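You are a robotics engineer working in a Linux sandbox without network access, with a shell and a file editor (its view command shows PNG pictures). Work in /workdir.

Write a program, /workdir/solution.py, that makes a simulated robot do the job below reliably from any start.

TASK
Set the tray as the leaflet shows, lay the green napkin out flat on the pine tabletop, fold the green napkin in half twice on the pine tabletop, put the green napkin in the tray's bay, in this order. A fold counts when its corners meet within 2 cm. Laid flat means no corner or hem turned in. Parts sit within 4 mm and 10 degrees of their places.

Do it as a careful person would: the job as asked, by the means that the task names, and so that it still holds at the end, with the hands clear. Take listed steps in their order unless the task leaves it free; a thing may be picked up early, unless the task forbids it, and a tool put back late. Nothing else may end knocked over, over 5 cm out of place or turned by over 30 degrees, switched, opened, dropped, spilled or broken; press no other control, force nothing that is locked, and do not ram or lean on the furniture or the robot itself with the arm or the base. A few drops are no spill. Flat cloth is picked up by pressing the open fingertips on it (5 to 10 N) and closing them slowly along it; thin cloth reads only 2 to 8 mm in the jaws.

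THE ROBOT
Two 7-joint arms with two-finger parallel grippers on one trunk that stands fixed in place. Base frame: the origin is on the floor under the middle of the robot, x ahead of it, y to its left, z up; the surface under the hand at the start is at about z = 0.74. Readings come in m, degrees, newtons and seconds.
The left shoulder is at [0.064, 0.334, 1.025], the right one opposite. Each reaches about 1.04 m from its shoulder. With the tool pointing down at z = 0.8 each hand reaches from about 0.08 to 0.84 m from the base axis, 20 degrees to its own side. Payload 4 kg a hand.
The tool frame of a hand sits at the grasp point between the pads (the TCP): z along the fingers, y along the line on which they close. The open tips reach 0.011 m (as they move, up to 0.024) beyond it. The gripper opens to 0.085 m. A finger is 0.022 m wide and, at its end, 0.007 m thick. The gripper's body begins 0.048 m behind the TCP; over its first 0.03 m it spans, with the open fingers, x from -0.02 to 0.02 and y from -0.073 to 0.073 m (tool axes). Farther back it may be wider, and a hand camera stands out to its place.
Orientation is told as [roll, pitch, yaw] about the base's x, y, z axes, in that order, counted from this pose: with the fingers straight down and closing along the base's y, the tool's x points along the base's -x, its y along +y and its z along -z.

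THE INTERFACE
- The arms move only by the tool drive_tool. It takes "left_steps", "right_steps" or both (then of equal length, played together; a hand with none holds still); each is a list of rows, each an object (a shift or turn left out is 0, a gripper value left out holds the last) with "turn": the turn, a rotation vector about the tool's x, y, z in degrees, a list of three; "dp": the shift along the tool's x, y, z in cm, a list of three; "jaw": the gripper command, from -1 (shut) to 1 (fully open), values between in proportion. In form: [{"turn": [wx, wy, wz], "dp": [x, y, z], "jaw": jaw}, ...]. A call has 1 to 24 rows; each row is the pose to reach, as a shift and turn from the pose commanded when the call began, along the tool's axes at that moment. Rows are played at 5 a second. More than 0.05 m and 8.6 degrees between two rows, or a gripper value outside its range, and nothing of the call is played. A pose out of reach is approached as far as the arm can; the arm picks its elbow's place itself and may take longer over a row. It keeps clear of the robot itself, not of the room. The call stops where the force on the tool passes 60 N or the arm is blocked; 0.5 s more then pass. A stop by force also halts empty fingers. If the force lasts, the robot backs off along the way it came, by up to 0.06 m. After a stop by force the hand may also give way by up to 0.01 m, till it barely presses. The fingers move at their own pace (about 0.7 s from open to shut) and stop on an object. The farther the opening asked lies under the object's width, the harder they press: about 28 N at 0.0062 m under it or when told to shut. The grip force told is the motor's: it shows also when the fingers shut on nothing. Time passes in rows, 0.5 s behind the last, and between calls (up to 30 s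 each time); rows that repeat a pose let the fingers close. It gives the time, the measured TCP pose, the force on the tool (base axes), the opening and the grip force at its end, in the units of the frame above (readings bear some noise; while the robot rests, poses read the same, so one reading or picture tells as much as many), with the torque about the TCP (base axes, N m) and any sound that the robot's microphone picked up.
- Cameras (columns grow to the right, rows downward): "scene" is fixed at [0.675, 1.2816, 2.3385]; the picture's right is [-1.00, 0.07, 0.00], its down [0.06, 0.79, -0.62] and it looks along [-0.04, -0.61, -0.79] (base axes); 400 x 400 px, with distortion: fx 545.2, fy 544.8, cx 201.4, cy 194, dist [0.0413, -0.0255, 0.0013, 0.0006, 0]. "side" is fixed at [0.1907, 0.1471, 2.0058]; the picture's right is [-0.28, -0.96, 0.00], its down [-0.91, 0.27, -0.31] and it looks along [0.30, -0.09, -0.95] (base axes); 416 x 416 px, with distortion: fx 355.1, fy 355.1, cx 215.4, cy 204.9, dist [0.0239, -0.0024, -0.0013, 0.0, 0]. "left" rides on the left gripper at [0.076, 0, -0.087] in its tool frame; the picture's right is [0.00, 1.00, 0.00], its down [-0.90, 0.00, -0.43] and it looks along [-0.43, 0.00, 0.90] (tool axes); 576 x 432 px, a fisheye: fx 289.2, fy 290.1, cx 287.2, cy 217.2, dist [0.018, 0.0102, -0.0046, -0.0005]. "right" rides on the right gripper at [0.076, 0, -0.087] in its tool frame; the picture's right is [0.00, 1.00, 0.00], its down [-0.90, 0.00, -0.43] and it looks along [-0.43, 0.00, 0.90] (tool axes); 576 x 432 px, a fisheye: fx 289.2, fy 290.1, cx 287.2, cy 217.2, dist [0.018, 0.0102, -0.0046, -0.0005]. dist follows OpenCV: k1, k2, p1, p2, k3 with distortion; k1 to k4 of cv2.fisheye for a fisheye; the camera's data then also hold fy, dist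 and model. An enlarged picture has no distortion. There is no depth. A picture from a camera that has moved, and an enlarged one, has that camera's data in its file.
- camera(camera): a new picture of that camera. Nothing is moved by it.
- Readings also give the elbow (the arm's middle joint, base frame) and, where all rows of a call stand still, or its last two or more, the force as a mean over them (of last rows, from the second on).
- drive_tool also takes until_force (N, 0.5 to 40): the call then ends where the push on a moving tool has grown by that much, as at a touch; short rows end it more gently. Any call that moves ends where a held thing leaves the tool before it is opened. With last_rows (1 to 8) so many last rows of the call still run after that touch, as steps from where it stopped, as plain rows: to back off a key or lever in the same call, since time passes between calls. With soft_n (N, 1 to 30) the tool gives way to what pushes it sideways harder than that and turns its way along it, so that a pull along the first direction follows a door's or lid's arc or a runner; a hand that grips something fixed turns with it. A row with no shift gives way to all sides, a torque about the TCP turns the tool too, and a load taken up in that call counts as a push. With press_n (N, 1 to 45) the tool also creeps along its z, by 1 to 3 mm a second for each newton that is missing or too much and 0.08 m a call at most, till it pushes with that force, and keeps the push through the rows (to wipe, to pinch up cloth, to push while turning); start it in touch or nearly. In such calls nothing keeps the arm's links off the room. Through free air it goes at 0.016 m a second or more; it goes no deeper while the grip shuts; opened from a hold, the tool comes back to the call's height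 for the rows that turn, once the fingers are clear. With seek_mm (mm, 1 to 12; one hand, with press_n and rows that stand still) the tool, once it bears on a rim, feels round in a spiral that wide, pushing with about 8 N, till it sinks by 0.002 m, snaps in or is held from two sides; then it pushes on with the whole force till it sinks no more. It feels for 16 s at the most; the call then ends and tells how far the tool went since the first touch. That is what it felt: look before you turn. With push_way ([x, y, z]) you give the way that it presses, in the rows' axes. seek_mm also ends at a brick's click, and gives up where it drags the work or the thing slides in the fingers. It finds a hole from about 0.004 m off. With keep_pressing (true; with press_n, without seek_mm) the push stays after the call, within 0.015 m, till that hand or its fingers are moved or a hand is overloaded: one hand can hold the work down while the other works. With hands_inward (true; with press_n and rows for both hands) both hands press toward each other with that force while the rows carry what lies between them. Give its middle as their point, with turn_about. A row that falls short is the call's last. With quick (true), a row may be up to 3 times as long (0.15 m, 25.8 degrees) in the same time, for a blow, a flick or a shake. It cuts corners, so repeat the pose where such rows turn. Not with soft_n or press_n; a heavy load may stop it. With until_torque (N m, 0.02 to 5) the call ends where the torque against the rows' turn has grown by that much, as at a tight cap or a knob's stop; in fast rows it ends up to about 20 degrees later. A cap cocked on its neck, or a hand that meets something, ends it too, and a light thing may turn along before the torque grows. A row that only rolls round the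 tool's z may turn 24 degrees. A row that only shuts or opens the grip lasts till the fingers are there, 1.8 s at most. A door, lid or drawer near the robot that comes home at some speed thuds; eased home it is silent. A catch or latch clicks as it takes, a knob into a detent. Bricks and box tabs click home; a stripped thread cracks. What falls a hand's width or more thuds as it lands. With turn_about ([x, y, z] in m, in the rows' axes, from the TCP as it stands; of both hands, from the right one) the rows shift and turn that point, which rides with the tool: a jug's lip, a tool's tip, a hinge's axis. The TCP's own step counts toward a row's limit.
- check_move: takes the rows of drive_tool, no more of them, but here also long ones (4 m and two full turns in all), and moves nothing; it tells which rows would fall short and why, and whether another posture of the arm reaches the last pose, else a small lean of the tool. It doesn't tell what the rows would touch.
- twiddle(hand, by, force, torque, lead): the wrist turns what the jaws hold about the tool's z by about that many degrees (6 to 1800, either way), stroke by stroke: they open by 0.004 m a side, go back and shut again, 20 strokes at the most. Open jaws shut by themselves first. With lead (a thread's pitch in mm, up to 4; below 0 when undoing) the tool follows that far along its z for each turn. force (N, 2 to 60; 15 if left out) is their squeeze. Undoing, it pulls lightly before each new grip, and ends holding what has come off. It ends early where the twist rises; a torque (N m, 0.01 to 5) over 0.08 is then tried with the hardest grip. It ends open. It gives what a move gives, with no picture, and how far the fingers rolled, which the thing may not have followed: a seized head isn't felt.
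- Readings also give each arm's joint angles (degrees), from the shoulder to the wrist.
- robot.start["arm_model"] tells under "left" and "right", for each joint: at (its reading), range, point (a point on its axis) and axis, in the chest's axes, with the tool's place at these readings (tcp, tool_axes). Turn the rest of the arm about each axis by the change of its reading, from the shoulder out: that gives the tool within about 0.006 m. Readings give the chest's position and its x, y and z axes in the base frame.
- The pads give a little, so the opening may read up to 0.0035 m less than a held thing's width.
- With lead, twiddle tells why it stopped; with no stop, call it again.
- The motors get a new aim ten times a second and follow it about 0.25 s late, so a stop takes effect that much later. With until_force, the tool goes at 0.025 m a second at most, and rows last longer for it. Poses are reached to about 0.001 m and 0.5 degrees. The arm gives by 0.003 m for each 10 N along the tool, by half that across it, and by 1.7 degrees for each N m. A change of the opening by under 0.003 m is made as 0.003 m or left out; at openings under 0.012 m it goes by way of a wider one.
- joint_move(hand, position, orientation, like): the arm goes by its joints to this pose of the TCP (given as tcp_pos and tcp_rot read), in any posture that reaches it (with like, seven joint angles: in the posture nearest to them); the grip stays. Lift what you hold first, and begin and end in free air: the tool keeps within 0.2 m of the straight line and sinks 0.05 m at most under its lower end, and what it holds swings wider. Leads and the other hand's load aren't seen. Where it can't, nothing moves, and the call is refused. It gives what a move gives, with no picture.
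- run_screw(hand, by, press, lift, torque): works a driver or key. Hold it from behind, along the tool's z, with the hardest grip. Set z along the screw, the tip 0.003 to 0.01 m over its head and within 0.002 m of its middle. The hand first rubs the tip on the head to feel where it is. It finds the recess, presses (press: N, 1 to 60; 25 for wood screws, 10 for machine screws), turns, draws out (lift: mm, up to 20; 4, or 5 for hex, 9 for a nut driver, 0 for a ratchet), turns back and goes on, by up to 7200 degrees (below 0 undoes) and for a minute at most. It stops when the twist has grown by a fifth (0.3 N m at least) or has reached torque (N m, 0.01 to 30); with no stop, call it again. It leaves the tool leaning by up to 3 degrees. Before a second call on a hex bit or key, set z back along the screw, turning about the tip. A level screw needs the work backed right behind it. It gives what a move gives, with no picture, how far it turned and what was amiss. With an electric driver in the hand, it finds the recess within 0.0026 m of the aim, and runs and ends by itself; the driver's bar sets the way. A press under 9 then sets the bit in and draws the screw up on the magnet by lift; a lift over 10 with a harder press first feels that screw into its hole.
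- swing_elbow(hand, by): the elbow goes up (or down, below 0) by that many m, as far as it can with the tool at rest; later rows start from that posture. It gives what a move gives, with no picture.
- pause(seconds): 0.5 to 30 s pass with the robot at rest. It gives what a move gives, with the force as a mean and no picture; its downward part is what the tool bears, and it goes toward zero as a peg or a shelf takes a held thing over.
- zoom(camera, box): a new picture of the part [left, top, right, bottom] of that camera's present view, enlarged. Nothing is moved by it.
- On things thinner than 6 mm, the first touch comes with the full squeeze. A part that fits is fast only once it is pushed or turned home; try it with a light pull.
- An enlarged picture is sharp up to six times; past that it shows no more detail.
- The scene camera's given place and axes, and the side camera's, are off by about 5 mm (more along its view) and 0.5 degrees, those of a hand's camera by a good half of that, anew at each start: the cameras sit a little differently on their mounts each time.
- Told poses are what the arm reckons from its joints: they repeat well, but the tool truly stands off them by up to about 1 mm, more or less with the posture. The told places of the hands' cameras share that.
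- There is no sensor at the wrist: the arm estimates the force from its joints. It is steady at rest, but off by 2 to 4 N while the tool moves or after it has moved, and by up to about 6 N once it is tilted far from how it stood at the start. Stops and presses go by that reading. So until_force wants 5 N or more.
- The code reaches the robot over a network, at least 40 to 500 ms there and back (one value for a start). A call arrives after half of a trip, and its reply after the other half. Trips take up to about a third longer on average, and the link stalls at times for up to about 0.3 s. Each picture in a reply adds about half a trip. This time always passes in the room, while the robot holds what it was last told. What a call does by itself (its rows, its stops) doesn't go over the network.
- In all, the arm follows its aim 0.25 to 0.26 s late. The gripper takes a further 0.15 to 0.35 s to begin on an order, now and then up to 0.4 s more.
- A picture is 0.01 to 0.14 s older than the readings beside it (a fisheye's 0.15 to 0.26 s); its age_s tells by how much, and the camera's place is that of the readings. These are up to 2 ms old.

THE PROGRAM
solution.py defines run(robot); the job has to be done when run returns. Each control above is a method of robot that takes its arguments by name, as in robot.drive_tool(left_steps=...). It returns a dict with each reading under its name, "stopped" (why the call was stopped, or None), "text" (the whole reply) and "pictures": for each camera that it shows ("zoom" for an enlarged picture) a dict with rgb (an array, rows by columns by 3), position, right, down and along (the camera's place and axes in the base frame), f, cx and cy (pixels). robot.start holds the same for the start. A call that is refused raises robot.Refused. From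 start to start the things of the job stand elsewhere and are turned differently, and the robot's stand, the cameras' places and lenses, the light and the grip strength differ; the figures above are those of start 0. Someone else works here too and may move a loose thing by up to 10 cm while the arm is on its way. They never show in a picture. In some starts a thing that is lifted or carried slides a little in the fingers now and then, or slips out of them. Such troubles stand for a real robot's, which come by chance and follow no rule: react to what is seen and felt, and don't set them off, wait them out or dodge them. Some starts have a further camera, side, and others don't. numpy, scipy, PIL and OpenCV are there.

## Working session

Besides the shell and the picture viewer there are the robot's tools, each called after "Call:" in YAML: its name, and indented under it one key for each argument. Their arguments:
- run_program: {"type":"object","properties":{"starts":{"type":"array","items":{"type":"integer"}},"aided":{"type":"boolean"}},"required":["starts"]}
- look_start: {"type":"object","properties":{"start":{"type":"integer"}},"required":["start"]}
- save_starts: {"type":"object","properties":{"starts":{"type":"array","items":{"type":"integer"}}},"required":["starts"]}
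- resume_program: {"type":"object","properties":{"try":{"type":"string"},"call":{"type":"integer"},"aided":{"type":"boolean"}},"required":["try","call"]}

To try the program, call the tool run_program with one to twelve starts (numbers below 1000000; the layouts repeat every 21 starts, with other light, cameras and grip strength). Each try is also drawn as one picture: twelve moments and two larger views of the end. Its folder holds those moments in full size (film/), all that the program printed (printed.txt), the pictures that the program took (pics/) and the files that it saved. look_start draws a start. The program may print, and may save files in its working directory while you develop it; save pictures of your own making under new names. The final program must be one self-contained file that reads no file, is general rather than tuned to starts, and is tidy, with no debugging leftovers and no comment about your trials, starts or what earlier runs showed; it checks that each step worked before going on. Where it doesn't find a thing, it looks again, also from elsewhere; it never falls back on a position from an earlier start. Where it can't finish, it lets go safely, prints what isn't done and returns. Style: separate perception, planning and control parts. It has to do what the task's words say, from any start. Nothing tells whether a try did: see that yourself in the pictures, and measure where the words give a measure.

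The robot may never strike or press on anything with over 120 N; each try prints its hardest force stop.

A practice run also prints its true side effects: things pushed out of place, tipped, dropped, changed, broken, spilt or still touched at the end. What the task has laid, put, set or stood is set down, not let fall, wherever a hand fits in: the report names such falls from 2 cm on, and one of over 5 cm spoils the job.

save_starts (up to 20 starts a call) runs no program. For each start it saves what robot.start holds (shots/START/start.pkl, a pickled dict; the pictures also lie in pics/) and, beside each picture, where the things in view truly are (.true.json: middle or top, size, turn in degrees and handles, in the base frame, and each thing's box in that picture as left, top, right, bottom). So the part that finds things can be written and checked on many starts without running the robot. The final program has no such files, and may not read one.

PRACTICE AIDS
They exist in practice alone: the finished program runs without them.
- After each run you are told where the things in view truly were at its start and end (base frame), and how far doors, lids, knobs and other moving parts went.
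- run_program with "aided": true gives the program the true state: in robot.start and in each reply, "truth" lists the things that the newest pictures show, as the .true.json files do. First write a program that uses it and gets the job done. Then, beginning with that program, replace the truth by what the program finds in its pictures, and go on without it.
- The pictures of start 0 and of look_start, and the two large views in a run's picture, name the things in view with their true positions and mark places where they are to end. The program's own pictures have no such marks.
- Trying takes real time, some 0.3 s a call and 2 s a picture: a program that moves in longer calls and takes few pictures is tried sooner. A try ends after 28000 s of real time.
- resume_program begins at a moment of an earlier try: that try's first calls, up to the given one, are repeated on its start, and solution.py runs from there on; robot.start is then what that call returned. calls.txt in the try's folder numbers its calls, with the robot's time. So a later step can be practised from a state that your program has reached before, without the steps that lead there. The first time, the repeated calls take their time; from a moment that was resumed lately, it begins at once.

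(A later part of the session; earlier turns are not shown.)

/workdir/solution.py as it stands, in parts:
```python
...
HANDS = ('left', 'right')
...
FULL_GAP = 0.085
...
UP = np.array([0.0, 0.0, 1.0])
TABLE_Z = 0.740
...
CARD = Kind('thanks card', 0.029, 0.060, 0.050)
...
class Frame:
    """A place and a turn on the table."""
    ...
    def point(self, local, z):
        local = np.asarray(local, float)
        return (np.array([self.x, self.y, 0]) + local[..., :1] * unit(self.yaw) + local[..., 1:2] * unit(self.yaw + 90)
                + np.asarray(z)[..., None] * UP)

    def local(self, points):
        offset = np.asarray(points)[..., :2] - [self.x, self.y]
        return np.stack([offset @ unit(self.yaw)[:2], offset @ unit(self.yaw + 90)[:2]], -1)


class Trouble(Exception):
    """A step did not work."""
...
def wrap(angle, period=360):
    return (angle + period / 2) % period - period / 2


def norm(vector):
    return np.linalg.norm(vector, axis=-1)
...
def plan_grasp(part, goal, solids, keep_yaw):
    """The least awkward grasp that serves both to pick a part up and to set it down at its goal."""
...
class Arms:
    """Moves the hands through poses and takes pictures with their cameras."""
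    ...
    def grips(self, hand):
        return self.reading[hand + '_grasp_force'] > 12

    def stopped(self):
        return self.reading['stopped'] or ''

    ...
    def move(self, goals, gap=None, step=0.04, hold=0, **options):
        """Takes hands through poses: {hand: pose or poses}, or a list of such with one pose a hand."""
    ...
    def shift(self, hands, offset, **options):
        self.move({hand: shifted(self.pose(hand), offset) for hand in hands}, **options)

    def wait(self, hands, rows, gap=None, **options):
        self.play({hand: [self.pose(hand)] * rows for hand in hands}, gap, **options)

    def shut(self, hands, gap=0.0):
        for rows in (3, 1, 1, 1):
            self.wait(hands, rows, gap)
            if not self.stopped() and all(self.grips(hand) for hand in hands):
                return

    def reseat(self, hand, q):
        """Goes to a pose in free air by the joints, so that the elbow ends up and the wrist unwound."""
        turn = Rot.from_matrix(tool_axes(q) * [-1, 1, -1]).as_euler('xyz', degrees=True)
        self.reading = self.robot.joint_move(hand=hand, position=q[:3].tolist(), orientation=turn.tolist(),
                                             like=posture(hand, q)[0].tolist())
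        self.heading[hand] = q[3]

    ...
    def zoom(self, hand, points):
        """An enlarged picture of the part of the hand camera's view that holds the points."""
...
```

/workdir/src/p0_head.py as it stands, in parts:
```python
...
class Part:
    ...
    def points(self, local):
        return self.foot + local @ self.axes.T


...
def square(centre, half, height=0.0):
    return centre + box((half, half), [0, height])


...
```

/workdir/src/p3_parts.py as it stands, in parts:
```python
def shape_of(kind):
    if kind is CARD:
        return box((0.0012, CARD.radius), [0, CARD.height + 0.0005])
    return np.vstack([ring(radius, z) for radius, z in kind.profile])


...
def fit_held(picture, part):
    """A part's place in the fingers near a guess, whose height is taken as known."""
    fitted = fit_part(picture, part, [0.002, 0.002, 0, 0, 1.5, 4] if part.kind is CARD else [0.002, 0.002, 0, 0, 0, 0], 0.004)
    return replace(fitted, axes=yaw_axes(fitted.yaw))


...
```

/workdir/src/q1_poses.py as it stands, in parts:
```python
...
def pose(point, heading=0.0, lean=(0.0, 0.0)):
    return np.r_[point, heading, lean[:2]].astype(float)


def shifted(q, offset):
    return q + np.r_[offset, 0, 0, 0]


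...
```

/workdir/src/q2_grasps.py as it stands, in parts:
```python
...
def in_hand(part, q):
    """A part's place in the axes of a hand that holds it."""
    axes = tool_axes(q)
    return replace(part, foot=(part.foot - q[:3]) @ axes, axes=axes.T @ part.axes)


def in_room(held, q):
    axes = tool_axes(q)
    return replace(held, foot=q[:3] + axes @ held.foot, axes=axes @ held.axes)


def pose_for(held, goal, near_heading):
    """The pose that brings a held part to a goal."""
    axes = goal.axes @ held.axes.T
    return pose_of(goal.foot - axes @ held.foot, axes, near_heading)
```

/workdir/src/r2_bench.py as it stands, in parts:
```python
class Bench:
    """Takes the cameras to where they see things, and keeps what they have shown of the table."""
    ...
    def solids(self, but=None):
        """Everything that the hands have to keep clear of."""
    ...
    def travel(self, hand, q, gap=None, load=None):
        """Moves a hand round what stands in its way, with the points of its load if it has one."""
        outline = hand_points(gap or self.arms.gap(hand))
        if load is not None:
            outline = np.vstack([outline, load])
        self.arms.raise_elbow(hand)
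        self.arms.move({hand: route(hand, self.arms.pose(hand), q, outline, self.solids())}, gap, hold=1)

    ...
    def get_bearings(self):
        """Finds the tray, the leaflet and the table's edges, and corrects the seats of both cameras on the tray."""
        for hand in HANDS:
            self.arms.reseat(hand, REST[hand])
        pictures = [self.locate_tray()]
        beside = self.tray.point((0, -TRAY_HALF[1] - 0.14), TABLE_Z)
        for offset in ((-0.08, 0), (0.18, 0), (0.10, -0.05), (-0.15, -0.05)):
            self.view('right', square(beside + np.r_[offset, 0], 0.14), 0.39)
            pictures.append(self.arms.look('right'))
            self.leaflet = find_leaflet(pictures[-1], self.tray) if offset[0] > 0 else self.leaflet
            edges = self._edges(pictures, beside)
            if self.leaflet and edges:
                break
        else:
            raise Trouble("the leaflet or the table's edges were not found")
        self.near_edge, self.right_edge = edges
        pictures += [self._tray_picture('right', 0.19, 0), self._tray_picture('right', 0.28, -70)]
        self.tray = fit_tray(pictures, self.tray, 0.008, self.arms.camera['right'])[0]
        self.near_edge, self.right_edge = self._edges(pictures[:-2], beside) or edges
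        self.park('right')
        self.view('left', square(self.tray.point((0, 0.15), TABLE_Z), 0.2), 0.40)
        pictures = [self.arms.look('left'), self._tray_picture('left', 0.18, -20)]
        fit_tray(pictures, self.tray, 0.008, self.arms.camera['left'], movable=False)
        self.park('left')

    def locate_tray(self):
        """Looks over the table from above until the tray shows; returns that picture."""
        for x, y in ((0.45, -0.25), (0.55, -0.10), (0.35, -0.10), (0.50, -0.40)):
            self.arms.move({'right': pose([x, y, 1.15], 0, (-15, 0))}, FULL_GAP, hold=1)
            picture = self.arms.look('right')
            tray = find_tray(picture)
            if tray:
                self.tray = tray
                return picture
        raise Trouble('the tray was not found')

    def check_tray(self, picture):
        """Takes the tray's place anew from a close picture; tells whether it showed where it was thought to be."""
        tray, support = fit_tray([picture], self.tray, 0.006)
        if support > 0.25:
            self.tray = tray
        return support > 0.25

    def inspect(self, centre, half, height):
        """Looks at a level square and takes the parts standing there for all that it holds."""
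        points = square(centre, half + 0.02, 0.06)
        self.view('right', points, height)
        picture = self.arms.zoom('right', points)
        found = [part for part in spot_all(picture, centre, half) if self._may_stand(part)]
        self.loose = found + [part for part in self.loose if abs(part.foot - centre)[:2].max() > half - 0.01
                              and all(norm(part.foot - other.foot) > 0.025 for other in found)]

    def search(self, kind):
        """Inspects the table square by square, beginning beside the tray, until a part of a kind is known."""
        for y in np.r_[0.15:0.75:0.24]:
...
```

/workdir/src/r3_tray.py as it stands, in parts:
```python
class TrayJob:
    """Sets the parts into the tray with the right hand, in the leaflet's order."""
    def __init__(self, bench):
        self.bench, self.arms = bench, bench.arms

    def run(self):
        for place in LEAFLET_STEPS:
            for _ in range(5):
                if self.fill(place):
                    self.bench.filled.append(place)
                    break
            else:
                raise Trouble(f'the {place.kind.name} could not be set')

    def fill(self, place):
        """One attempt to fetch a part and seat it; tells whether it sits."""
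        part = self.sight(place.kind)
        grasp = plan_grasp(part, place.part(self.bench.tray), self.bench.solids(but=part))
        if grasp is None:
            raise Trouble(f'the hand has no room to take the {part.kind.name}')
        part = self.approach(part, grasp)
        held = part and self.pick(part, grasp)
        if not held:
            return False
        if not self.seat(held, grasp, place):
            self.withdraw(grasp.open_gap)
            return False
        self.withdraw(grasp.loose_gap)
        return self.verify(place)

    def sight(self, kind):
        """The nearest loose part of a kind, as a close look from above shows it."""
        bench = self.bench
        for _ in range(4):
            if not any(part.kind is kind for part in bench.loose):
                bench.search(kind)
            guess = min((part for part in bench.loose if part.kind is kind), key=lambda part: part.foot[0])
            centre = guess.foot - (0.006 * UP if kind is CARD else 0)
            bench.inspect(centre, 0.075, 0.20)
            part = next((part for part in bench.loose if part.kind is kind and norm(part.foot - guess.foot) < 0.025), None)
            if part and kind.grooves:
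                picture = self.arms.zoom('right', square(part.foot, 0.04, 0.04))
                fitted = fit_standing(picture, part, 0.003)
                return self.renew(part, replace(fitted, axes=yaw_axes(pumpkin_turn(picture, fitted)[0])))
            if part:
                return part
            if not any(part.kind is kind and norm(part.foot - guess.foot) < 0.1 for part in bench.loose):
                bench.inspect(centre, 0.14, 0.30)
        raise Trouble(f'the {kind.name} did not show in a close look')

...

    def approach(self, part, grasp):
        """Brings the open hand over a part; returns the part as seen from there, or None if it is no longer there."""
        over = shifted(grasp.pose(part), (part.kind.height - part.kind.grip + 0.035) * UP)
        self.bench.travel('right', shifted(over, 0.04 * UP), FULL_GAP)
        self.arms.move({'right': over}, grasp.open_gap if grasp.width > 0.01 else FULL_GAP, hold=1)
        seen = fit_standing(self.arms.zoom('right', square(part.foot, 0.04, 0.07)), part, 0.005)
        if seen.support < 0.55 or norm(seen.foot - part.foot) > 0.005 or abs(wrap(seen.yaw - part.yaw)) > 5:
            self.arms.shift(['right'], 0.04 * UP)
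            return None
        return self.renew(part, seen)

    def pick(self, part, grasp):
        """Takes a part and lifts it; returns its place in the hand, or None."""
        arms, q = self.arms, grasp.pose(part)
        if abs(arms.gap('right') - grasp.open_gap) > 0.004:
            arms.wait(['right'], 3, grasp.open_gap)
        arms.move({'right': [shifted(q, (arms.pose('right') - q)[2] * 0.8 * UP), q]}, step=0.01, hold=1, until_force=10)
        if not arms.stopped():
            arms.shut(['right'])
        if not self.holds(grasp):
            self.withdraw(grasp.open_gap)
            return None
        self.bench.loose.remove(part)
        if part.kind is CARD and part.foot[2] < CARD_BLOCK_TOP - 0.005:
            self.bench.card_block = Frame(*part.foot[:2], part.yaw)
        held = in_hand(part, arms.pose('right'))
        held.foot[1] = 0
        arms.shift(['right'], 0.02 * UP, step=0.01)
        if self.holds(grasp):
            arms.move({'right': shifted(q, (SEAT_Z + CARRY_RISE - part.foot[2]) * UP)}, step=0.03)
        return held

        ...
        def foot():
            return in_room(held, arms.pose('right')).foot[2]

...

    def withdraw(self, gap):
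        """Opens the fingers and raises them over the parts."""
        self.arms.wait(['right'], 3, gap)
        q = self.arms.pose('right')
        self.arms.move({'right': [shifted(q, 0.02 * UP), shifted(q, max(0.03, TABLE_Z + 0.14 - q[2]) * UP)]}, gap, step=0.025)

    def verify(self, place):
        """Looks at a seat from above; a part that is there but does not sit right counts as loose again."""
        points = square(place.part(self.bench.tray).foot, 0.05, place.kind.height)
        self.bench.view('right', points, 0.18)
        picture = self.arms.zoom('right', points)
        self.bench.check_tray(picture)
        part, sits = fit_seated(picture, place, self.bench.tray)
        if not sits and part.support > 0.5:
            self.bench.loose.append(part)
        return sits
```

```bash
cd /workdir && python - <<'E'
p='src/r3_tray.py'; s=open(p).read()
a=s.index('    def pick(self'); b=s.index('    def withdraw')
s=s[:a]+'''    def pick(self, part):
        """Takes a part and lifts it; tells whether the fingers shut on it."""
        arms, q = self.arms, self.grasp.pose(part)
        if abs(arms.gap('right') - self.grasp.open_gap) > 0.004:
            arms.wait(['right'], 3, self.grasp.open_gap)
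        arms.move({'right': [shifted(q, 0.8 * (arms.pose('right') - q)[2] * UP), q]}, step=0.005, hold=1, until_force=10)
        if not arms.stopped():
            arms.shut(['right'])
        if not self.holds():
            return False
        self.bench.loose.remove(part)
        if part.kind is CARD and part.foot[2] < TABLE_Z + 0.01:
            self.bench.card_block = Frame(*part.foot[:2], part.yaw)
        self.held = in_hand(part, arms.pose('right'))
        self.held.foot[1] = 0
        arms.shift(['right'], 0.02 * UP, step=0.01)
        if self.holds():
            arms.shift(['right'], (SEAT_Z + CARRY_RISE - self.carried().foot[2]) * UP, step=0.03)
        return True

    def holds(self):
        arms, gap = self.arms, self.arms.gap('right')
        return arms.grips('right') and gap > 0.0003 and abs(gap - self.grasp.width) < 0.004 and 'held thing' not in arms.stopped()

    def carried(self):
        return in_room(self.held, self.arms.pose('right'))

    def over_seat(self, height, nudge=(0, 0)):
        """The pose that has the held part's foot at a height over its seat."""
        goal = self.place.part(self.bench.tray, self.goal_yaw)
        return pose_for(self.held, replace(goal, foot=np.r_[goal.foot[:2] + nudge, height]), self.grasp.heading + self.grasp.turn)

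    def carry(self):
        """Brings the held part over its seat and takes aim; tells whether it is still held."""
        for _ in range(2):
            if self.holds():
                self.bench.travel('right', self.over_seat(SEAT_Z + CARRY_RISE), load=self.held.points(shape_of(self.held.kind)))
            if self.holds():
                self.arms.move({'right': self.over_seat(self.place.rim + 0.024)}, step=0.03, hold=1)
            if not self.holds() or self.aim(0.002):
                return self.holds()
            self.arms.shift(['right'], 0.08 * UP)
            self.bench.locate_tray()
        raise Trouble('the tray does not show under the hand')

    def aim(self, leeway):
        """Measures the tray and the held part in one picture, so that the camera's errors cancel; tells whether the tray showed."""
        part = self.carried()
        picture = self.arms.zoom('right', square(part.foot, 0.06, part.kind.height))
        seen = fit_held(picture, part)
        if seen.support > 0.55 and norm(seen.foot - part.foot) < leeway:
            self.held = in_hand(seen, self.arms.pose('right'))
        return self.bench.check_tray(picture)

    def seat(self):
        """Lowers the held part until it stands in its seat; tells whether it is still held.

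        A part that bears too early is on the rim or has slid down in the fingers. Setting it on the rim on purpose
        tells its true height, and a picture taken there tells how far it is from its seat.
        """
        place = self.place
        if self.touch(0, (0, 0)):
            return self.holds()
        for _ in range(2):
            self.touch(place.rim - place.floor + 0.004, (-0.005, 0))
            self.held = in_hand(replace(self.carried(), foot=np.r_[self.carried().foot[:2], place.rim]), self.arms.pose('right'))
            self.aim(0.004)
            for nudge in ((0, 0), (7, 0), (-7, 0), (0, 10), (0, -10), (14, 0), (-14, 0)):
                if self.touch(0.004, np.array(nudge) * 1e-4):
                    return self.holds()
        raise Trouble(f'the {place.kind.name} does not go into its seat')

    def touch(self, rise, nudge):
        """Raises the held part, moves it over its seat and lowers it until it bears; tells whether it got past the rim."""
        arms = self.arms
        height = self.carried().foot[2] + rise
        arms.move({'right': [shifted(arms.pose('right'), rise * UP), self.over_seat(height, nudge)]}, step=0.012, hold=1)
        if self.holds():
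            arms.move({'right': self.over_seat(self.place.floor - 0.008, nudge)}, step=0.005, until_force=6)
        return not self.holds() or self.carried().foot[2] < self.place.rim - 0.003

'''+s[b:]
s=s.replace('''        self.bench, self.arms = bench, bench.arms

    def run(self):
        for place in LEAFLET_STEPS:
            for _ in range(5):
                if self.fill(place):
                    self.bench.filled.append(place)
                    break
            else:
                raise Trouble(f'the {place.kind.name} could not be set')
''','''        self.bench, self.arms = bench, bench.arms
        self.place = self.grasp = self.held = self.goal_yaw = None

    def run(self):
        for self.place in LEAFLET_STEPS:
            if not any(self.fill() for _ in range(6)):
                raise Trouble(f'the {self.place.kind.name} could not be set')
            self.bench.filled.append(self.place)
''')
a=s.index('    def fill(self'); b=s.index('    def sight')
s=s[:a]+'''    def fill(self):
        """One attempt to fetch a part and seat it; tells whether it sits."""
        part, tray = self.sight(self.place.kind), self.bench.tray
        self.grasp = plan_grasp(part, self.place.part(tray), self.bench.solids(but=part))
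        if self.grasp is None:
            raise Trouble(f'the hand has no room to take the {part.kind.name}')
        self.goal_yaw = part.yaw + self.grasp.turn - tray.yaw
        part = self.approach(part)
        if part is None:
            return False
        if not (self.pick(part) and self.carry() and self.seat()):
            self.withdraw(self.grasp.open_gap)
            return False
        self.withdraw(self.grasp.loose_gap)
        return self.verify()

'''+s[b:]
s=s.replace("def approach(self, part, grasp):","def approach(self, part):").replace("over = shifted(grasp.pose(part)","over = shifted(self.grasp.pose(part)").replace("grasp.open_gap if grasp.width > 0.01 else FULL_GAP, hold=1)","hold=1)")
s=s.replace("        if abs(arms.gap('right') - self.grasp.open_gap) > 0.004:\n            arms.wait(['right'], 3, self.grasp.open_gap)\n","        arms.wait(['right'], 2, self.grasp.open_gap)\n")
s=s.replace('''    def verify(self, place):
        """Looks at a seat from above; a part that is there but does not sit right counts as loose again."""
''','''    def verify(self):
        """Looks at the seat from above; a part that is there but does not sit right counts as loose again."""
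        place = self.place
''')
open(p,'w').write(s)
p='src/r2_bench.py'; s=open(p).read()
s=s.replace("pose([x, y, 1.15], 0, (-15, 0))}, FULL_GAP, hold=1)","pose([x, y, 1.15], 0, (-15, 0))}, hold=1)")
s=s.replace("        for hand in HANDS:\n            self.arms.reseat(hand, REST[hand])\n","        for hand in HANDS:\n            self.arms.reseat(hand, REST[hand])\n")
open(p,'w').write(s)
p='src/q1_poses.py'; s=open(p).read()
s=s.replace('''def shifted(q, offset):''','''REST = {'left': pose([0.46, 0.38, 1.05]), 'right': pose([0.46, -0.30, 1.05])}


def shifted(q, offset):''')
open(p,'w').write(s)
E
cat > src/r9_run.py <<'E'


def let_go(arms):
    """Lowers what a hand still holds until it bears, opens the fingers and raises the hands."""
    for hand in HANDS:
        try:
            if arms.grips(hand):
                arms.shift([hand], min(0, TABLE_Z + 0.02 - arms.pose(hand)[2]) * UP, step=0.005, until_force=6)
                arms.wait([hand], 4, arms.gap(hand) + 0.015)
            arms.shift([hand], max(0, TABLE_Z + 0.16 - arms.pose(hand)[2]) * UP, step=0.02)
        except Trouble as trouble:
            print(f'The {hand} hand could not be taken clear: {trouble}.')


def run(robot):
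    arms = Arms(robot)
    bench = Bench(arms)
    steps = [('finding the things', bench.get_bearings), ('setting the tray', TrayJob(bench).run)]
    for index, (_, step) in enumerate(steps):
        try:
            step()
        except Trouble as trouble:
            let_go(arms)
            print(f'Stopped because {trouble}. Not done: {", ".join(name for name, _ in steps[index:])}.')
            return
E
cat > dev/dbg.py <<'E'

# ---------------- development harness ----------------
import pickle, os, re, traceback, time
np.set_printoptions(precision=4, suppress=True, linewidth=200, legacy='1.25')
LOG = open('log.txt', 'a')
def log(*a): print(*a, file=LOG, flush=True)
def mm(a, k=0): return np.round(np.array(a)*1000, k).tolist() if k else np.round(np.array(a)*1000).astype(int).tolist()
def startno():
    m = re.search(r'start(\d+)', os.getcwd()); return int(m.group(1)) if m else -1
class Spy:
    def __init__(s, robot): s.r = robot; s.tag = ''; s.truth = robot.start.get('truth', []); s.start = robot.start; s.Refused = robot.Refused; s.last = robot.start; s.f = open('rec.pk', 'wb'); s.n = 0; s.k = -1; s.arms = None
    def __getattr__(s, name):
        def call(**kw):
            s.n += 1
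            try: r = getattr(s.r, name)(**kw)
            except s.Refused as e: log('  REFUSED', s.n, s.tag, name, str(e)[:150]); raise
            if name in ('camera', 'zoom'):
                s.truth = r.get('truth', []); pic = dict(next(iter(r['pictures'].values()))); pic['rgb'] = cv2.imencode('.png', pic['rgb'])[1]; s.k += 1
                pickle.dump(dict(tag=s.tag, cam=kw['camera'], pic=pic, truth=s.truth, n=s.n, st={k: v for k, v in s.last.items() if k not in ('pictures', 'truth')},
                                 mount={h: (c.mount.copy(), c.table_tint) for h, c in s.arms.camera.items()}), s.f); s.f.flush()
            else:
                s.last = r
                if r.get('stopped') and not kw.get('until_force') and not kw.get('press_n'): log('  stop', s.n, s.tag, r['stopped'][:70])
                if name == 'swing_elbow': log('  elbow', s.n, np.round(r[kw['hand']+'_joint angles']))
            return r
        return call
    def things(s, name): return [o for o in s.truth if o['name'] == name]
def short(k): return k.name.split()[-2][:4]+k.name.split()[-1][:3]
def hook(cls, name, after=None, before=None, tag=None):
    f = getattr(cls, name)
    def g(self, *a, **k):
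        old = SPY.tag
        if tag: SPY.tag = tag(self, *a) if callable(tag) else tag
        b = before(self, *a) if before else None
        r = f(self, *a, **k)
        if after:
            try: after(self, r, b, *a)
            except Exception: log('hook', name, traceback.format_exc()[-200:])
        SPY.tag = old
        return r
    setattr(cls, name, g)
def tdiff(part):
    os_ = SPY.things(part.kind.name)
    if not os_: return None
    o = min(os_, key=lambda o: norm(np.array(o['centre'][:2])-part.foot[:2]))
    return mm(part.foot-np.r_[o['centre'][:2], o['foot_top_z'][0]])+([round(wrap(part.yaw-o['yaw']-90))] if part.kind is CARD or part.kind.grooves else [])+(['tilt', o['tilt']] if o['tilt'] > 2 else [])
LINE = []
def note(*a): LINE.append(' '.join(str(x) for x in a))
def flush(): log(*LINE); LINE.clear()
tj = lambda t: (lambda s, *a: t+' '+short(s.place.kind))
hook(Bench, 'get_bearings', lambda s, r, b: log('start', startno(), 'tray', mm([s.tray.x, s.tray.y]), round(s.tray.yaw, 1), 'leaf', mm(s.tray.local([s.leaflet.x, s.leaflet.y])), 'edges', mm([s.near_edge-s.tray.x, s.right_edge-s.tray.y]), *[mm(c.mount) for c in s.arms.camera.values()]), tag='cal')
hook(Bench, 'search', lambda s, r, b, k: note('search', ','.join(short(p.kind)[:5]+'%d' % (p.support*10) for p in s.loose)), tag='search')
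hook(Bench, 'check_tray', lambda s, r, b, p: note('T', mm(s.tray.point((.13, 0), 0)-b.point((.13, 0), 0), 1)[:2], round(s.tray.yaw, 1)) if r else note('NOTRAY'), lambda s, p: s.tray)
hook(TrayJob, 'fill', lambda s, r, b: (note('OK' if r else 'FAIL', 't%d' % SPY.last['time'], 'n%d' % SPY.n), flush()), lambda s: note(short(s.place.kind), 'k%d' % (SPY.k+1)))
hook(TrayJob, 'sight', lambda s, r, b, k: note('look', round(r.support, 2), tdiff(r)), tag=tj('look'))
hook(TrayJob, 'approach', lambda s, r, b, p: note('g%d/%d/%d' % (s.grasp.heading, s.grasp.pitch, s.grasp.turn), *(('pre', round(r.support, 2), mm(r.foot-p.foot)[:2]) if r else ('MOVED', tdiff(p)))), tag=tj('pre'))
hook(TrayJob, 'pick', lambda s, r, b, p: note('gap', s.arms.gap('right'), '' if r else 'MISS '+s.arms.stopped()[:60]), tag=tj('pick'))
hook(TrayJob, 'aim', lambda s, r, b, l: note('aim', mm(s.carried().foot-b.foot, 1)[:2], round(s.carried().yaw-b.yaw, 1), round(s.held.support, 2), tdiff(s.carried())), lambda s, l: s.carried(), tag=tj('aim'))
hook(TrayJob, 'touch', lambda s, r, b, *a: note('z%.1f' % (1000*(s.carried().foot[2]-s.place.floor))))
hook(TrayJob, 'verify', lambda s, r, b: note('set', tdiff(s.place.part(s.bench.tray))), tag=tj('set'))
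_fs = fit_seated
def fit_seated(picture, place, tray):
    p, ok = _fs(picture, place, tray); note('seen', round(p.support, 2), mm(p.foot-place.part(tray).foot)[:2], round(wrap(p.yaw-tray.yaw))); return p, ok
_ai = Arms.__init__
def _init(self, robot): _ai(self, robot); SPY.arms = self
Arms.__init__ = _init
_run = run
def print(*a): flush(); log('PRINT', *a)
def run(robot):
    global SPY
    SPY = Spy(robot)
    try: _run(SPY)
    except Exception: flush(); log(traceback.format_exc()[-600:])
    log('end t', SPY.last['time'], 'cpu', round(time.process_time()))
E
cat > dev/build.sh <<'E'
#!/bin/bash
# build.sh [dev files to append]; no args = final program
cd /workdir; cat src/p*.py src/q*.py src/r*.py "$@" > solution.py; python -m pyflakes solution.py 2>/dev/null; python -c "import ast;ast.parse(open('solution.py').read())"; wc -l solution.py
E
chmod +x dev/build.sh; dev/build.sh dev/dbg.py; cat src/r3_tray.py | sed -n 1,75p
```

```text
1252 solution.py


class TrayJob:
    """Sets the parts into the tray with the right hand, in the leaflet's order."""

    def __init__(self, bench):
        self.bench, self.arms = bench, bench.arms
        self.place = self.grasp = self.held = self.goal_yaw = None

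    def run(self):
        for self.place in LEAFLET_STEPS:
            if not any(self.fill() for _ in range(6)):
                raise Trouble(f'the {self.place.kind.name} could not be set')
            self.bench.filled.append(self.place)

    def fill(self):
        """One attempt to fetch a part and seat it; tells whether it sits."""
        part, tray = self.sight(self.place.kind), self.bench.tray
        self.grasp = plan_grasp(part, self.place.part(tray), self.bench.solids(but=part))
        if self.grasp is None:
            raise Trouble(f'the hand has no room to take the {part.kind.name}')
        self.goal_yaw = part.yaw + self.grasp.turn - tray.yaw
        part = self.approach(part)
        if part is None:
            return False
        if not (self.pick(part) and self.carry() and self.seat()):
            self.withdraw(self.grasp.open_gap)
            return False
        self.withdraw(self.grasp.loose_gap)
        return self.verify()

    def sight(self, kind):
        """The nearest loose part of a kind, as a close look from above shows it."""
        bench = self.bench
        for _ in range(4):
            if not any(part.kind is kind for part in bench.loose):
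                bench.search(kind)
            guess = min((part for part in bench.loose if part.kind is kind), key=lambda part: part.foot[0])
            centre = guess.foot - (0.006 * UP if kind is CARD else 0)
            bench.inspect(centre, 0.075, 0.20)
            part = next((part for part in bench.loose if part.kind is kind and norm(part.foot - guess.foot) < 0.025), None)
            if part and kind.grooves:
                picture = self.arms.zoom('right', square(part.foot, 0.04, 0.04))
                fitted = fit_standing(picture, part, 0.003)
                return self.renew(part, replace(fitted, axes=yaw_axes(pumpkin_turn(picture, fitted)[0])))
            if part:
                return part
            if not any(part.kind is kind and norm(part.foot - guess.foot) < 0.1 for part in bench.loose):
                bench.inspect(centre, 0.14, 0.30)
        raise Trouble(f'the {kind.name} did not show in a close look')

    def renew(self, old, new):
        self.bench.loose[self.bench.loose.index(old)] = new
        return new

    def approach(self, part):
        """Brings the open hand over a part; returns the part as seen from there, or None if it is no longer there."""
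        over = shifted(self.grasp.pose(part), (part.kind.height - part.kind.grip + 0.035) * UP)
        self.bench.travel('right', shifted(over, 0.04 * UP), FULL_GAP)
        self.arms.move({'right': over}, hold=1)
        seen = fit_standing(self.arms.zoom('right', square(part.foot, 0.04, 0.07)), part, 0.005)
        if seen.support < 0.55 or norm(seen.foot - part.foot) > 0.005 or abs(wrap(seen.yaw - part.yaw)) > 5:
            self.arms.shift(['right'], 0.04 * UP)
            return None
        return self.renew(part, seen)

    def pick(self, part):
        """Takes a part and lifts it; tells whether the fingers shut on it."""
        arms, q = self.arms, self.grasp.pose(part)
        arms.wait(['right'], 2, self.grasp.open_gap)
        arms.move({'right': [shifted(q, 0.8 * (arms.pose('right') - q)[2] * UP), q]}, step=0.005, hold=1, until_force=10)
        if not arms.stopped():
            arms.shut(['right'])
        if not self.holds():
            return False
```

```bash
cd /workdir && python - <<'E'
p='src/r3_tray.py'; s=open(p).read()
s=s.replace('''        if part.kind is CARD and part.foot[2] < TABLE_Z + 0.01:
            self.bench.card_block = Frame(*part.foot[:2], part.yaw)
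''','')
open(p,'w').write(s)
p='src/r2_bench.py'; s=open(p).read()
s=s.replace('''for other in found)]

''','''for other in found)]
        self.card_block = next((Frame(*part.foot[:2], part.yaw) for part in found if part.kind is CARD), self.card_block)

''')
open(p,'w').write(s)
E
dev/build.sh dev/dbg.py
```

```text
1251 solution.py
```

Call:
run_program:
  starts: [210,211,212,213,214,215,216,217,218,219,220,221]
  aided: true

```text
start 210: the program crashed; ended at 42 s after 16 calls; force stops 0; side effects: none; picture: runs/028_start210/film.png
truly, at the start (base frame, m): copper cup middle [0.554, -0.364, 0.76], turned -65.0 degrees; copper cup middle [0.787, -0.336, 0.76], turned 67.0 degrees; salt shaker middle [0.378, -0.365, 0.769], turned -26.0 degrees; pepper shaker middle [0.375, -0.511, 0.769], turned -60.0 degrees; mini white pumpkin middle [0.466, -0.447, 0.76], turned -93.0 degrees; mini orange pumpkin middle [0.437, -0.367, 0.761], turned -81.0 degrees; thanks card middle [0.695, -0.387, 0.776], turned -85.0 degrees; votive candle middle [0.483, -0.529, 0.774], turned 29.0 degrees; votive candle middle [0.536, -0.445, 0.774], turned 42.0 degrees; green napkin middle [0.523, 0.171, 0.74], its own corners [[0.335, 0.346, 0.741], [0.351, -0.007, 0.741], [0.702, 0.003, 0.741], [0.686, 0.355, 0.741]], 100% lying open; pine tabletop top [0.64, 0.0, 0.74], turned -90.0 degrees; tray's bay top [0.484, -0.17, 0.748], turned -90.0 degrees; guest tray middle [0.545, -0.17, 0.753], turned -90.0 degrees; card block middle [0.695, -0.387, 0.748], turned -85.0 degrees
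truly, at the end (base frame, m): copper cup middle [0.554, -0.364, 0.76], turned -65.0 degrees; copper cup middle [0.787, -0.336, 0.76], turned 67.0 degrees; salt shaker middle [0.378, -0.365, 0.769], turned -26.0 degrees; pepper shaker middle [0.375, -0.511, 0.769], turned -60.0 degrees; mini white pumpkin middle [0.466, -0.447, 0.76], turned -93.0 degrees; mini orange pumpkin middle [0.437, -0.367, 0.761], turned -81.0 degrees; thanks card middle [0.695, -0.387, 0.776], turned -85.0 degrees; votive candle middle [0.483, -0.529, 0.774], turned 29.0 degrees; votive candle middle [0.536, -0.445, 0.774], turned 42.0 degrees; green napkin middle [0.523, 0.171, 0.74], its own corners [[0.335, 0.346, 0.741], [0.351, -0.007, 0.741], [0.702, 0.003, 0.741], [0.686, 0.355, 0.741]], 100% lying open; pine tabletop top [0.64, 0.0, 0.74], turned -90.0 degrees; tray's bay top [0.484, -0.17, 0.748], turned -90.0 degrees; guest tray middle [0.545, -0.17, 0.753], turned -90.0 degrees; card block middle [0.695, -0.387, 0.748], turned -85.0 degrees
Traceback (most recent call last):
  File "solution.py", line 1249, in run
    try: _run(SPY)
         ~~~~^^^^^
  File "solution.py", line 1173, in run
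    step()
    ~~~~^^
  File "solution.py", line 1212, in g
    r = f(self, *a, **k)
  File "solution.py", line 937, in get_bearings
    pictures = [self.arms.look('left'), self._tray_picture('left', 0.18, -20)]
                                        ~~~~~~~~~~~~~~~~~~^^^^^^^^^^^^^^^^^^^
  File "solution.py", line 984, in _tray_picture
    self.view(hand, points, height, heading)
    ~~~~~~~~~^^^^^^^^^^^^^^^^^^^^^^^^^^^^^^^
  File "solution.py", line 910, in view
    return self.travel(hand, q, FULL_GAP)
           ~~~~~~~~~~~^^^^^^^^^^^^^^^^^^^
  File "solution.py", line 902, in travel
    self.arms.raise_elbow(hand)
    ~~~~~~~~~~~~~~~~~~~~~^^^^^^
  File "solution.py", line 859, in raise_elbow
    self.reading = self.call('swing_elbow', hand=hand, by=0.2)
                   ~~~~~~~~~^^^^^^^^^^^^^^^^^^^^^^^^^^^^^^^^^^
  File "solution.py", line 779, in call
    return getattr(self.robot, control)(**arguments)
           ~~~~~~~~~~~~~~~~~~~~~~~~~~~~^^^^^^^^^^^^^
  File "solution.py", line 1201, in call
    if name == 'swing_elbow': log('  elbow', s.n, np.round(r[kw['hand']+'_joint angles']))
                              ~~~^^^^^^^^^^^^^^^^^^^^^^^^^^^^^^^^^^^^^^^^^^^^^^^^^^^^^^^^^
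  File "solution.py", line 1183, in log
    def log(*a): print(*a, file=LOG, flush=True)
                 ~~~~~^^^^^^^^^^^^^^^^^^^^^^^^^^
TypeError: print() got an unexpected keyword argument 'file'

During handling of the above exception, another exception occurred:

Traceback (most recent call last):
  File "solution.py", line 1250, in run
    except Exception: flush(); log(traceback.format_exc()[-600:])
                      ~~~~~^^
  File "solution.py", line 1226, in flush
    def flush(): log(*LINE); LINE.clear()
                 ~~~^^^^^^^
  File "solution.py", line 1183, in log
    def log(*a): print(*a, file=LOG, flush=True)
                 ~~~~~^^^^^^^^^^^^^^^^^^^^^^^^^^
TypeError: print() got an unexpected keyword argument 'file'

start 211: the program crashed; ended at 45 s after 18 calls; force stops 0; side effects: none; picture: runs/028_start211/film.png
truly, at the start (base frame, m): copper cup middle [0.538, -0.326, 0.76], turned -163.0 degrees; copper cup middle [0.67, -0.309, 0.76], turned -92.0 degrees; salt shaker middle [0.78, -0.417, 0.769], turned 62.0 degrees; pepper shaker middle [0.64, -0.226, 0.769], turned -43.0 degrees; mini white pumpkin middle [0.563, -0.245, 0.76], turned 74.0 degrees; mini orange pumpkin middle [0.453, -0.255, 0.761], turned -104.0 degrees; thanks card middle [0.784, -0.289, 0.776], turned -87.0 degrees; votive candle middle [0.454, -0.333, 0.774], turned 83.0 degrees; votive candle middle [0.469, -0.428, 0.774], turned 79.0 degrees; green napkin middle [0.61, 0.215, 0.741], its own corners [[0.467, 0.428, 0.741], [0.403, 0.08, 0.741], [0.747, 0.048, 0.781], [0.81, 0.354, 0.744]], 100% lying open; pine tabletop top [0.69, 0.1, 0.74], turned -90.0 degrees; tray's bay top [0.534, -0.07, 0.748], turned -90.0 degrees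; card block middle [0.784, -0.289, 0.748], turned -87.0 degrees; guest tray middle [0.595, -0.07, 0.753], turned -90.0 degrees
truly, at the end (base frame, m): copper cup middle [0.538, -0.326, 0.76], turned -163.0 degrees; copper cup middle [0.67, -0.309, 0.76], turned -92.0 degrees; salt shaker middle [0.78, -0.417, 0.769], turned 62.0 degrees; pepper shaker middle [0.64, -0.226, 0.769], turned -43.0 degrees; mini white pumpkin middle [0.563, -0.245, 0.76], turned 74.0 degrees; mini orange pumpkin middle [0.453, -0.255, 0.761], turned -104.0 degrees; thanks card middle [0.784, -0.289, 0.776], turned -87.0 degrees; votive candle middle [0.454, -0.333, 0.774], turned 83.0 degrees; votive candle middle [0.469, -0.428, 0.774], turned 79.0 degrees; green napkin middle [0.61, 0.215, 0.741], its own corners [[0.467, 0.428, 0.741], [0.403, 0.08, 0.741], [0.747, 0.048, 0.781], [0.81, 0.354, 0.744]], 100% lying open; pine tabletop top [0.69, 0.1, 0.74], turned -90.0 degrees; tray's bay top [0.534, -0.07, 0.748], turned -90.0 degrees; guest tray middle [0.595, -0.07, 0.753], turned -90.0 degrees; card block middle [0.784, -0.289, 0.748], turned -87.0 degrees; tray leaflet middle [0.895, 0.105, 0.873], turned -90.0 degrees
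Traceback (most recent call last):
  File "solution.py", line 1249, in run
    try: _run(SPY)
         ~~~~^^^^^
  File "solution.py", line 1173, in run
    step()
    ~~~~^^
  File "solution.py", line 1212, in g
    r = f(self, *a, **k)
  File "solution.py", line 939, in get_bearings
    self.park('left')
    ~~~~~~~~~^^^^^^^^
  File "solution.py", line 914, in park
    self.travel(hand, REST[hand], FULL_GAP)
    ~~~~~~~~~~~^^^^^^^^^^^^^^^^^^^^^^^^^^^^
  File "solution.py", line 902, in travel
    self.arms.raise_elbow(hand)
    ~~~~~~~~~~~~~~~~~~~~~^^^^^^
  File "solution.py", line 859, in raise_elbow
    self.reading = self.call('swing_elbow', hand=hand, by=0.2)
                   ~~~~~~~~~^^^^^^^^^^^^^^^^^^^^^^^^^^^^^^^^^^
  File "solution.py", line 779, in call
    return getattr(self.robot, control)(**arguments)
           ~~~~~~~~~~~~~~~~~~~~~~~~~~~~^^^^^^^^^^^^^
  File "solution.py", line 1201, in call
    if name == 'swing_elbow': log('  elbow', s.n, np.round(r[kw['hand']+'_joint angles']))
                              ~~~^^^^^^^^^^^^^^^^^^^^^^^^^^^^^^^^^^^^^^^^^^^^^^^^^^^^^^^^^
  File "solution.py", line 1183, in log
    def log(*a): print(*a, file=LOG, flush=True)
                 ~~~~~^^^^^^^^^^^^^^^^^^^^^^^^^^
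TypeError: print() got an unexpected keyword argument 'file'

During handling of the above exception, another exception occurred:

Traceback (most recent call last):
  File "solution.py", line 1250, in run
    except Exception: flush(); log(traceback.format_exc()[-600:])
                      ~~~~~^^
  File "solution.py", line 1226, in flush
    def flush(): log(*LINE); LINE.clear()
                 ~~~^^^^^^^
  File "solution.py", line 1183, in log
    def log(*a): print(*a, file=LOG, flush=True)
                 ~~~~~^^^^^^^^^^^^^^^^^^^^^^^^^^
TypeError: print() got an unexpected keyword argument 'file'

start 212: the program crashed; ended at 48 s after 18 calls; force stops 0; side effects: none; picture: runs/028_start212/film.png
truly, at the start (base frame, m): copper cup middle [0.647, -0.184, 0.76], turned 45.0 degrees; copper cup middle [0.679, -0.368, 0.76], turned 62.0 degrees; salt shaker middle [0.57, -0.277, 0.769], turned -19.0 degrees; pepper shaker middle [0.683, -0.275, 0.769], turned 87.0 degrees; mini white pumpkin middle [0.494, -0.308, 0.76], turned -145.0 degrees; mini orange pumpkin middle [0.513, -0.183, 0.761], turned -105.0 degrees; thanks card middle [0.868, -0.248, 0.776], turned -101.0 degrees; votive candle middle [0.728, -0.221, 0.774], turned -90.0 degrees; votive candle middle [0.491, -0.39, 0.774], turned -114.0 degrees; green napkin middle [0.645, 0.318, 0.74], its own corners [[0.477, 0.512, 0.741], [0.455, 0.16, 0.741], [0.805, 0.132, 0.741], [0.827, 0.484, 0.741]], 100% lying open; pine tabletop top [0.74, 0.15, 0.74], turned -90.0 degrees; tray's bay top [0.584, -0.02, 0.748], turned -90.0 degrees; guest tray middle [0.645, -0.02, 0.753], turned -90.0 degrees
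truly, at the end (base frame, m): copper cup middle [0.647, -0.184, 0.76], turned 45.0 degrees; copper cup middle [0.679, -0.368, 0.76], turned 62.0 degrees; salt shaker middle [0.57, -0.277, 0.769], turned -19.0 degrees; pepper shaker middle [0.683, -0.275, 0.769], turned 87.0 degrees; mini white pumpkin middle [0.494, -0.308, 0.76], turned -145.0 degrees; mini orange pumpkin middle [0.513, -0.183, 0.761], turned -105.0 degrees; thanks card middle [0.868, -0.248, 0.776], turned -101.0 degrees; votive candle middle [0.728, -0.221, 0.774], turned -90.0 degrees; votive candle middle [0.491, -0.39, 0.774], turned -114.0 degrees; green napkin middle [0.645, 0.318, 0.74], its own corners [[0.477, 0.512, 0.741], [0.455, 0.16, 0.741], [0.805, 0.132, 0.741], [0.827, 0.484, 0.741]], 100% lying open; pine tabletop top [0.74, 0.15, 0.74], turned -90.0 degrees; tray's bay top [0.584, -0.02, 0.748], turned -90.0 degrees; guest tray middle [0.645, -0.02, 0.753], turned -90.0 degrees; tray leaflet middle [0.949, 0.1, 0.873], turned -90.0 degrees; card block middle [0.868, -0.248, 0.748], turned -101.0 degrees
Traceback (most recent call last):
  File "solution.py", line 1249, in run
    try: _run(SPY)
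         ~~~~^^^^^
  File "solution.py", line 1173, in run
    step()
    ~~~~^^
  File "solution.py", line 1212, in g
    r = f(self, *a, **k)
  File "solution.py", line 939, in get_bearings
    self.park('left')
    ~~~~~~~~~^^^^^^^^
  File "solution.py", line 914, in park
    self.travel(hand, REST[hand], FULL_GAP)
    ~~~~~~~~~~~^^^^^^^^^^^^^^^^^^^^^^^^^^^^
  File "solution.py", line 902, in travel
    self.arms.raise_elbow(hand)
    ~~~~~~~~~~~~~~~~~~~~~^^^^^^
  File "solution.py", line 859, in raise_elbow
    self.reading = self.call('swing_elbow', hand=hand, by=0.2)
                   ~~~~~~~~~^^^^^^^^^^^^^^^^^^^^^^^^^^^^^^^^^^
  File "solution.py", line 779, in call
    return getattr(self.robot, control)(**arguments)
           ~~~~~~~~~~~~~~~~~~~~~~~~~~~~^^^^^^^^^^^^^
  File "solution.py", line 1201, in call
    if name == 'swing_elbow': log('  elbow', s.n, np.round(r[kw['hand']+'_joint angles']))
                              ~~~^^^^^^^^^^^^^^^^^^^^^^^^^^^^^^^^^^^^^^^^^^^^^^^^^^^^^^^^^
  File "solution.py", line 1183, in log
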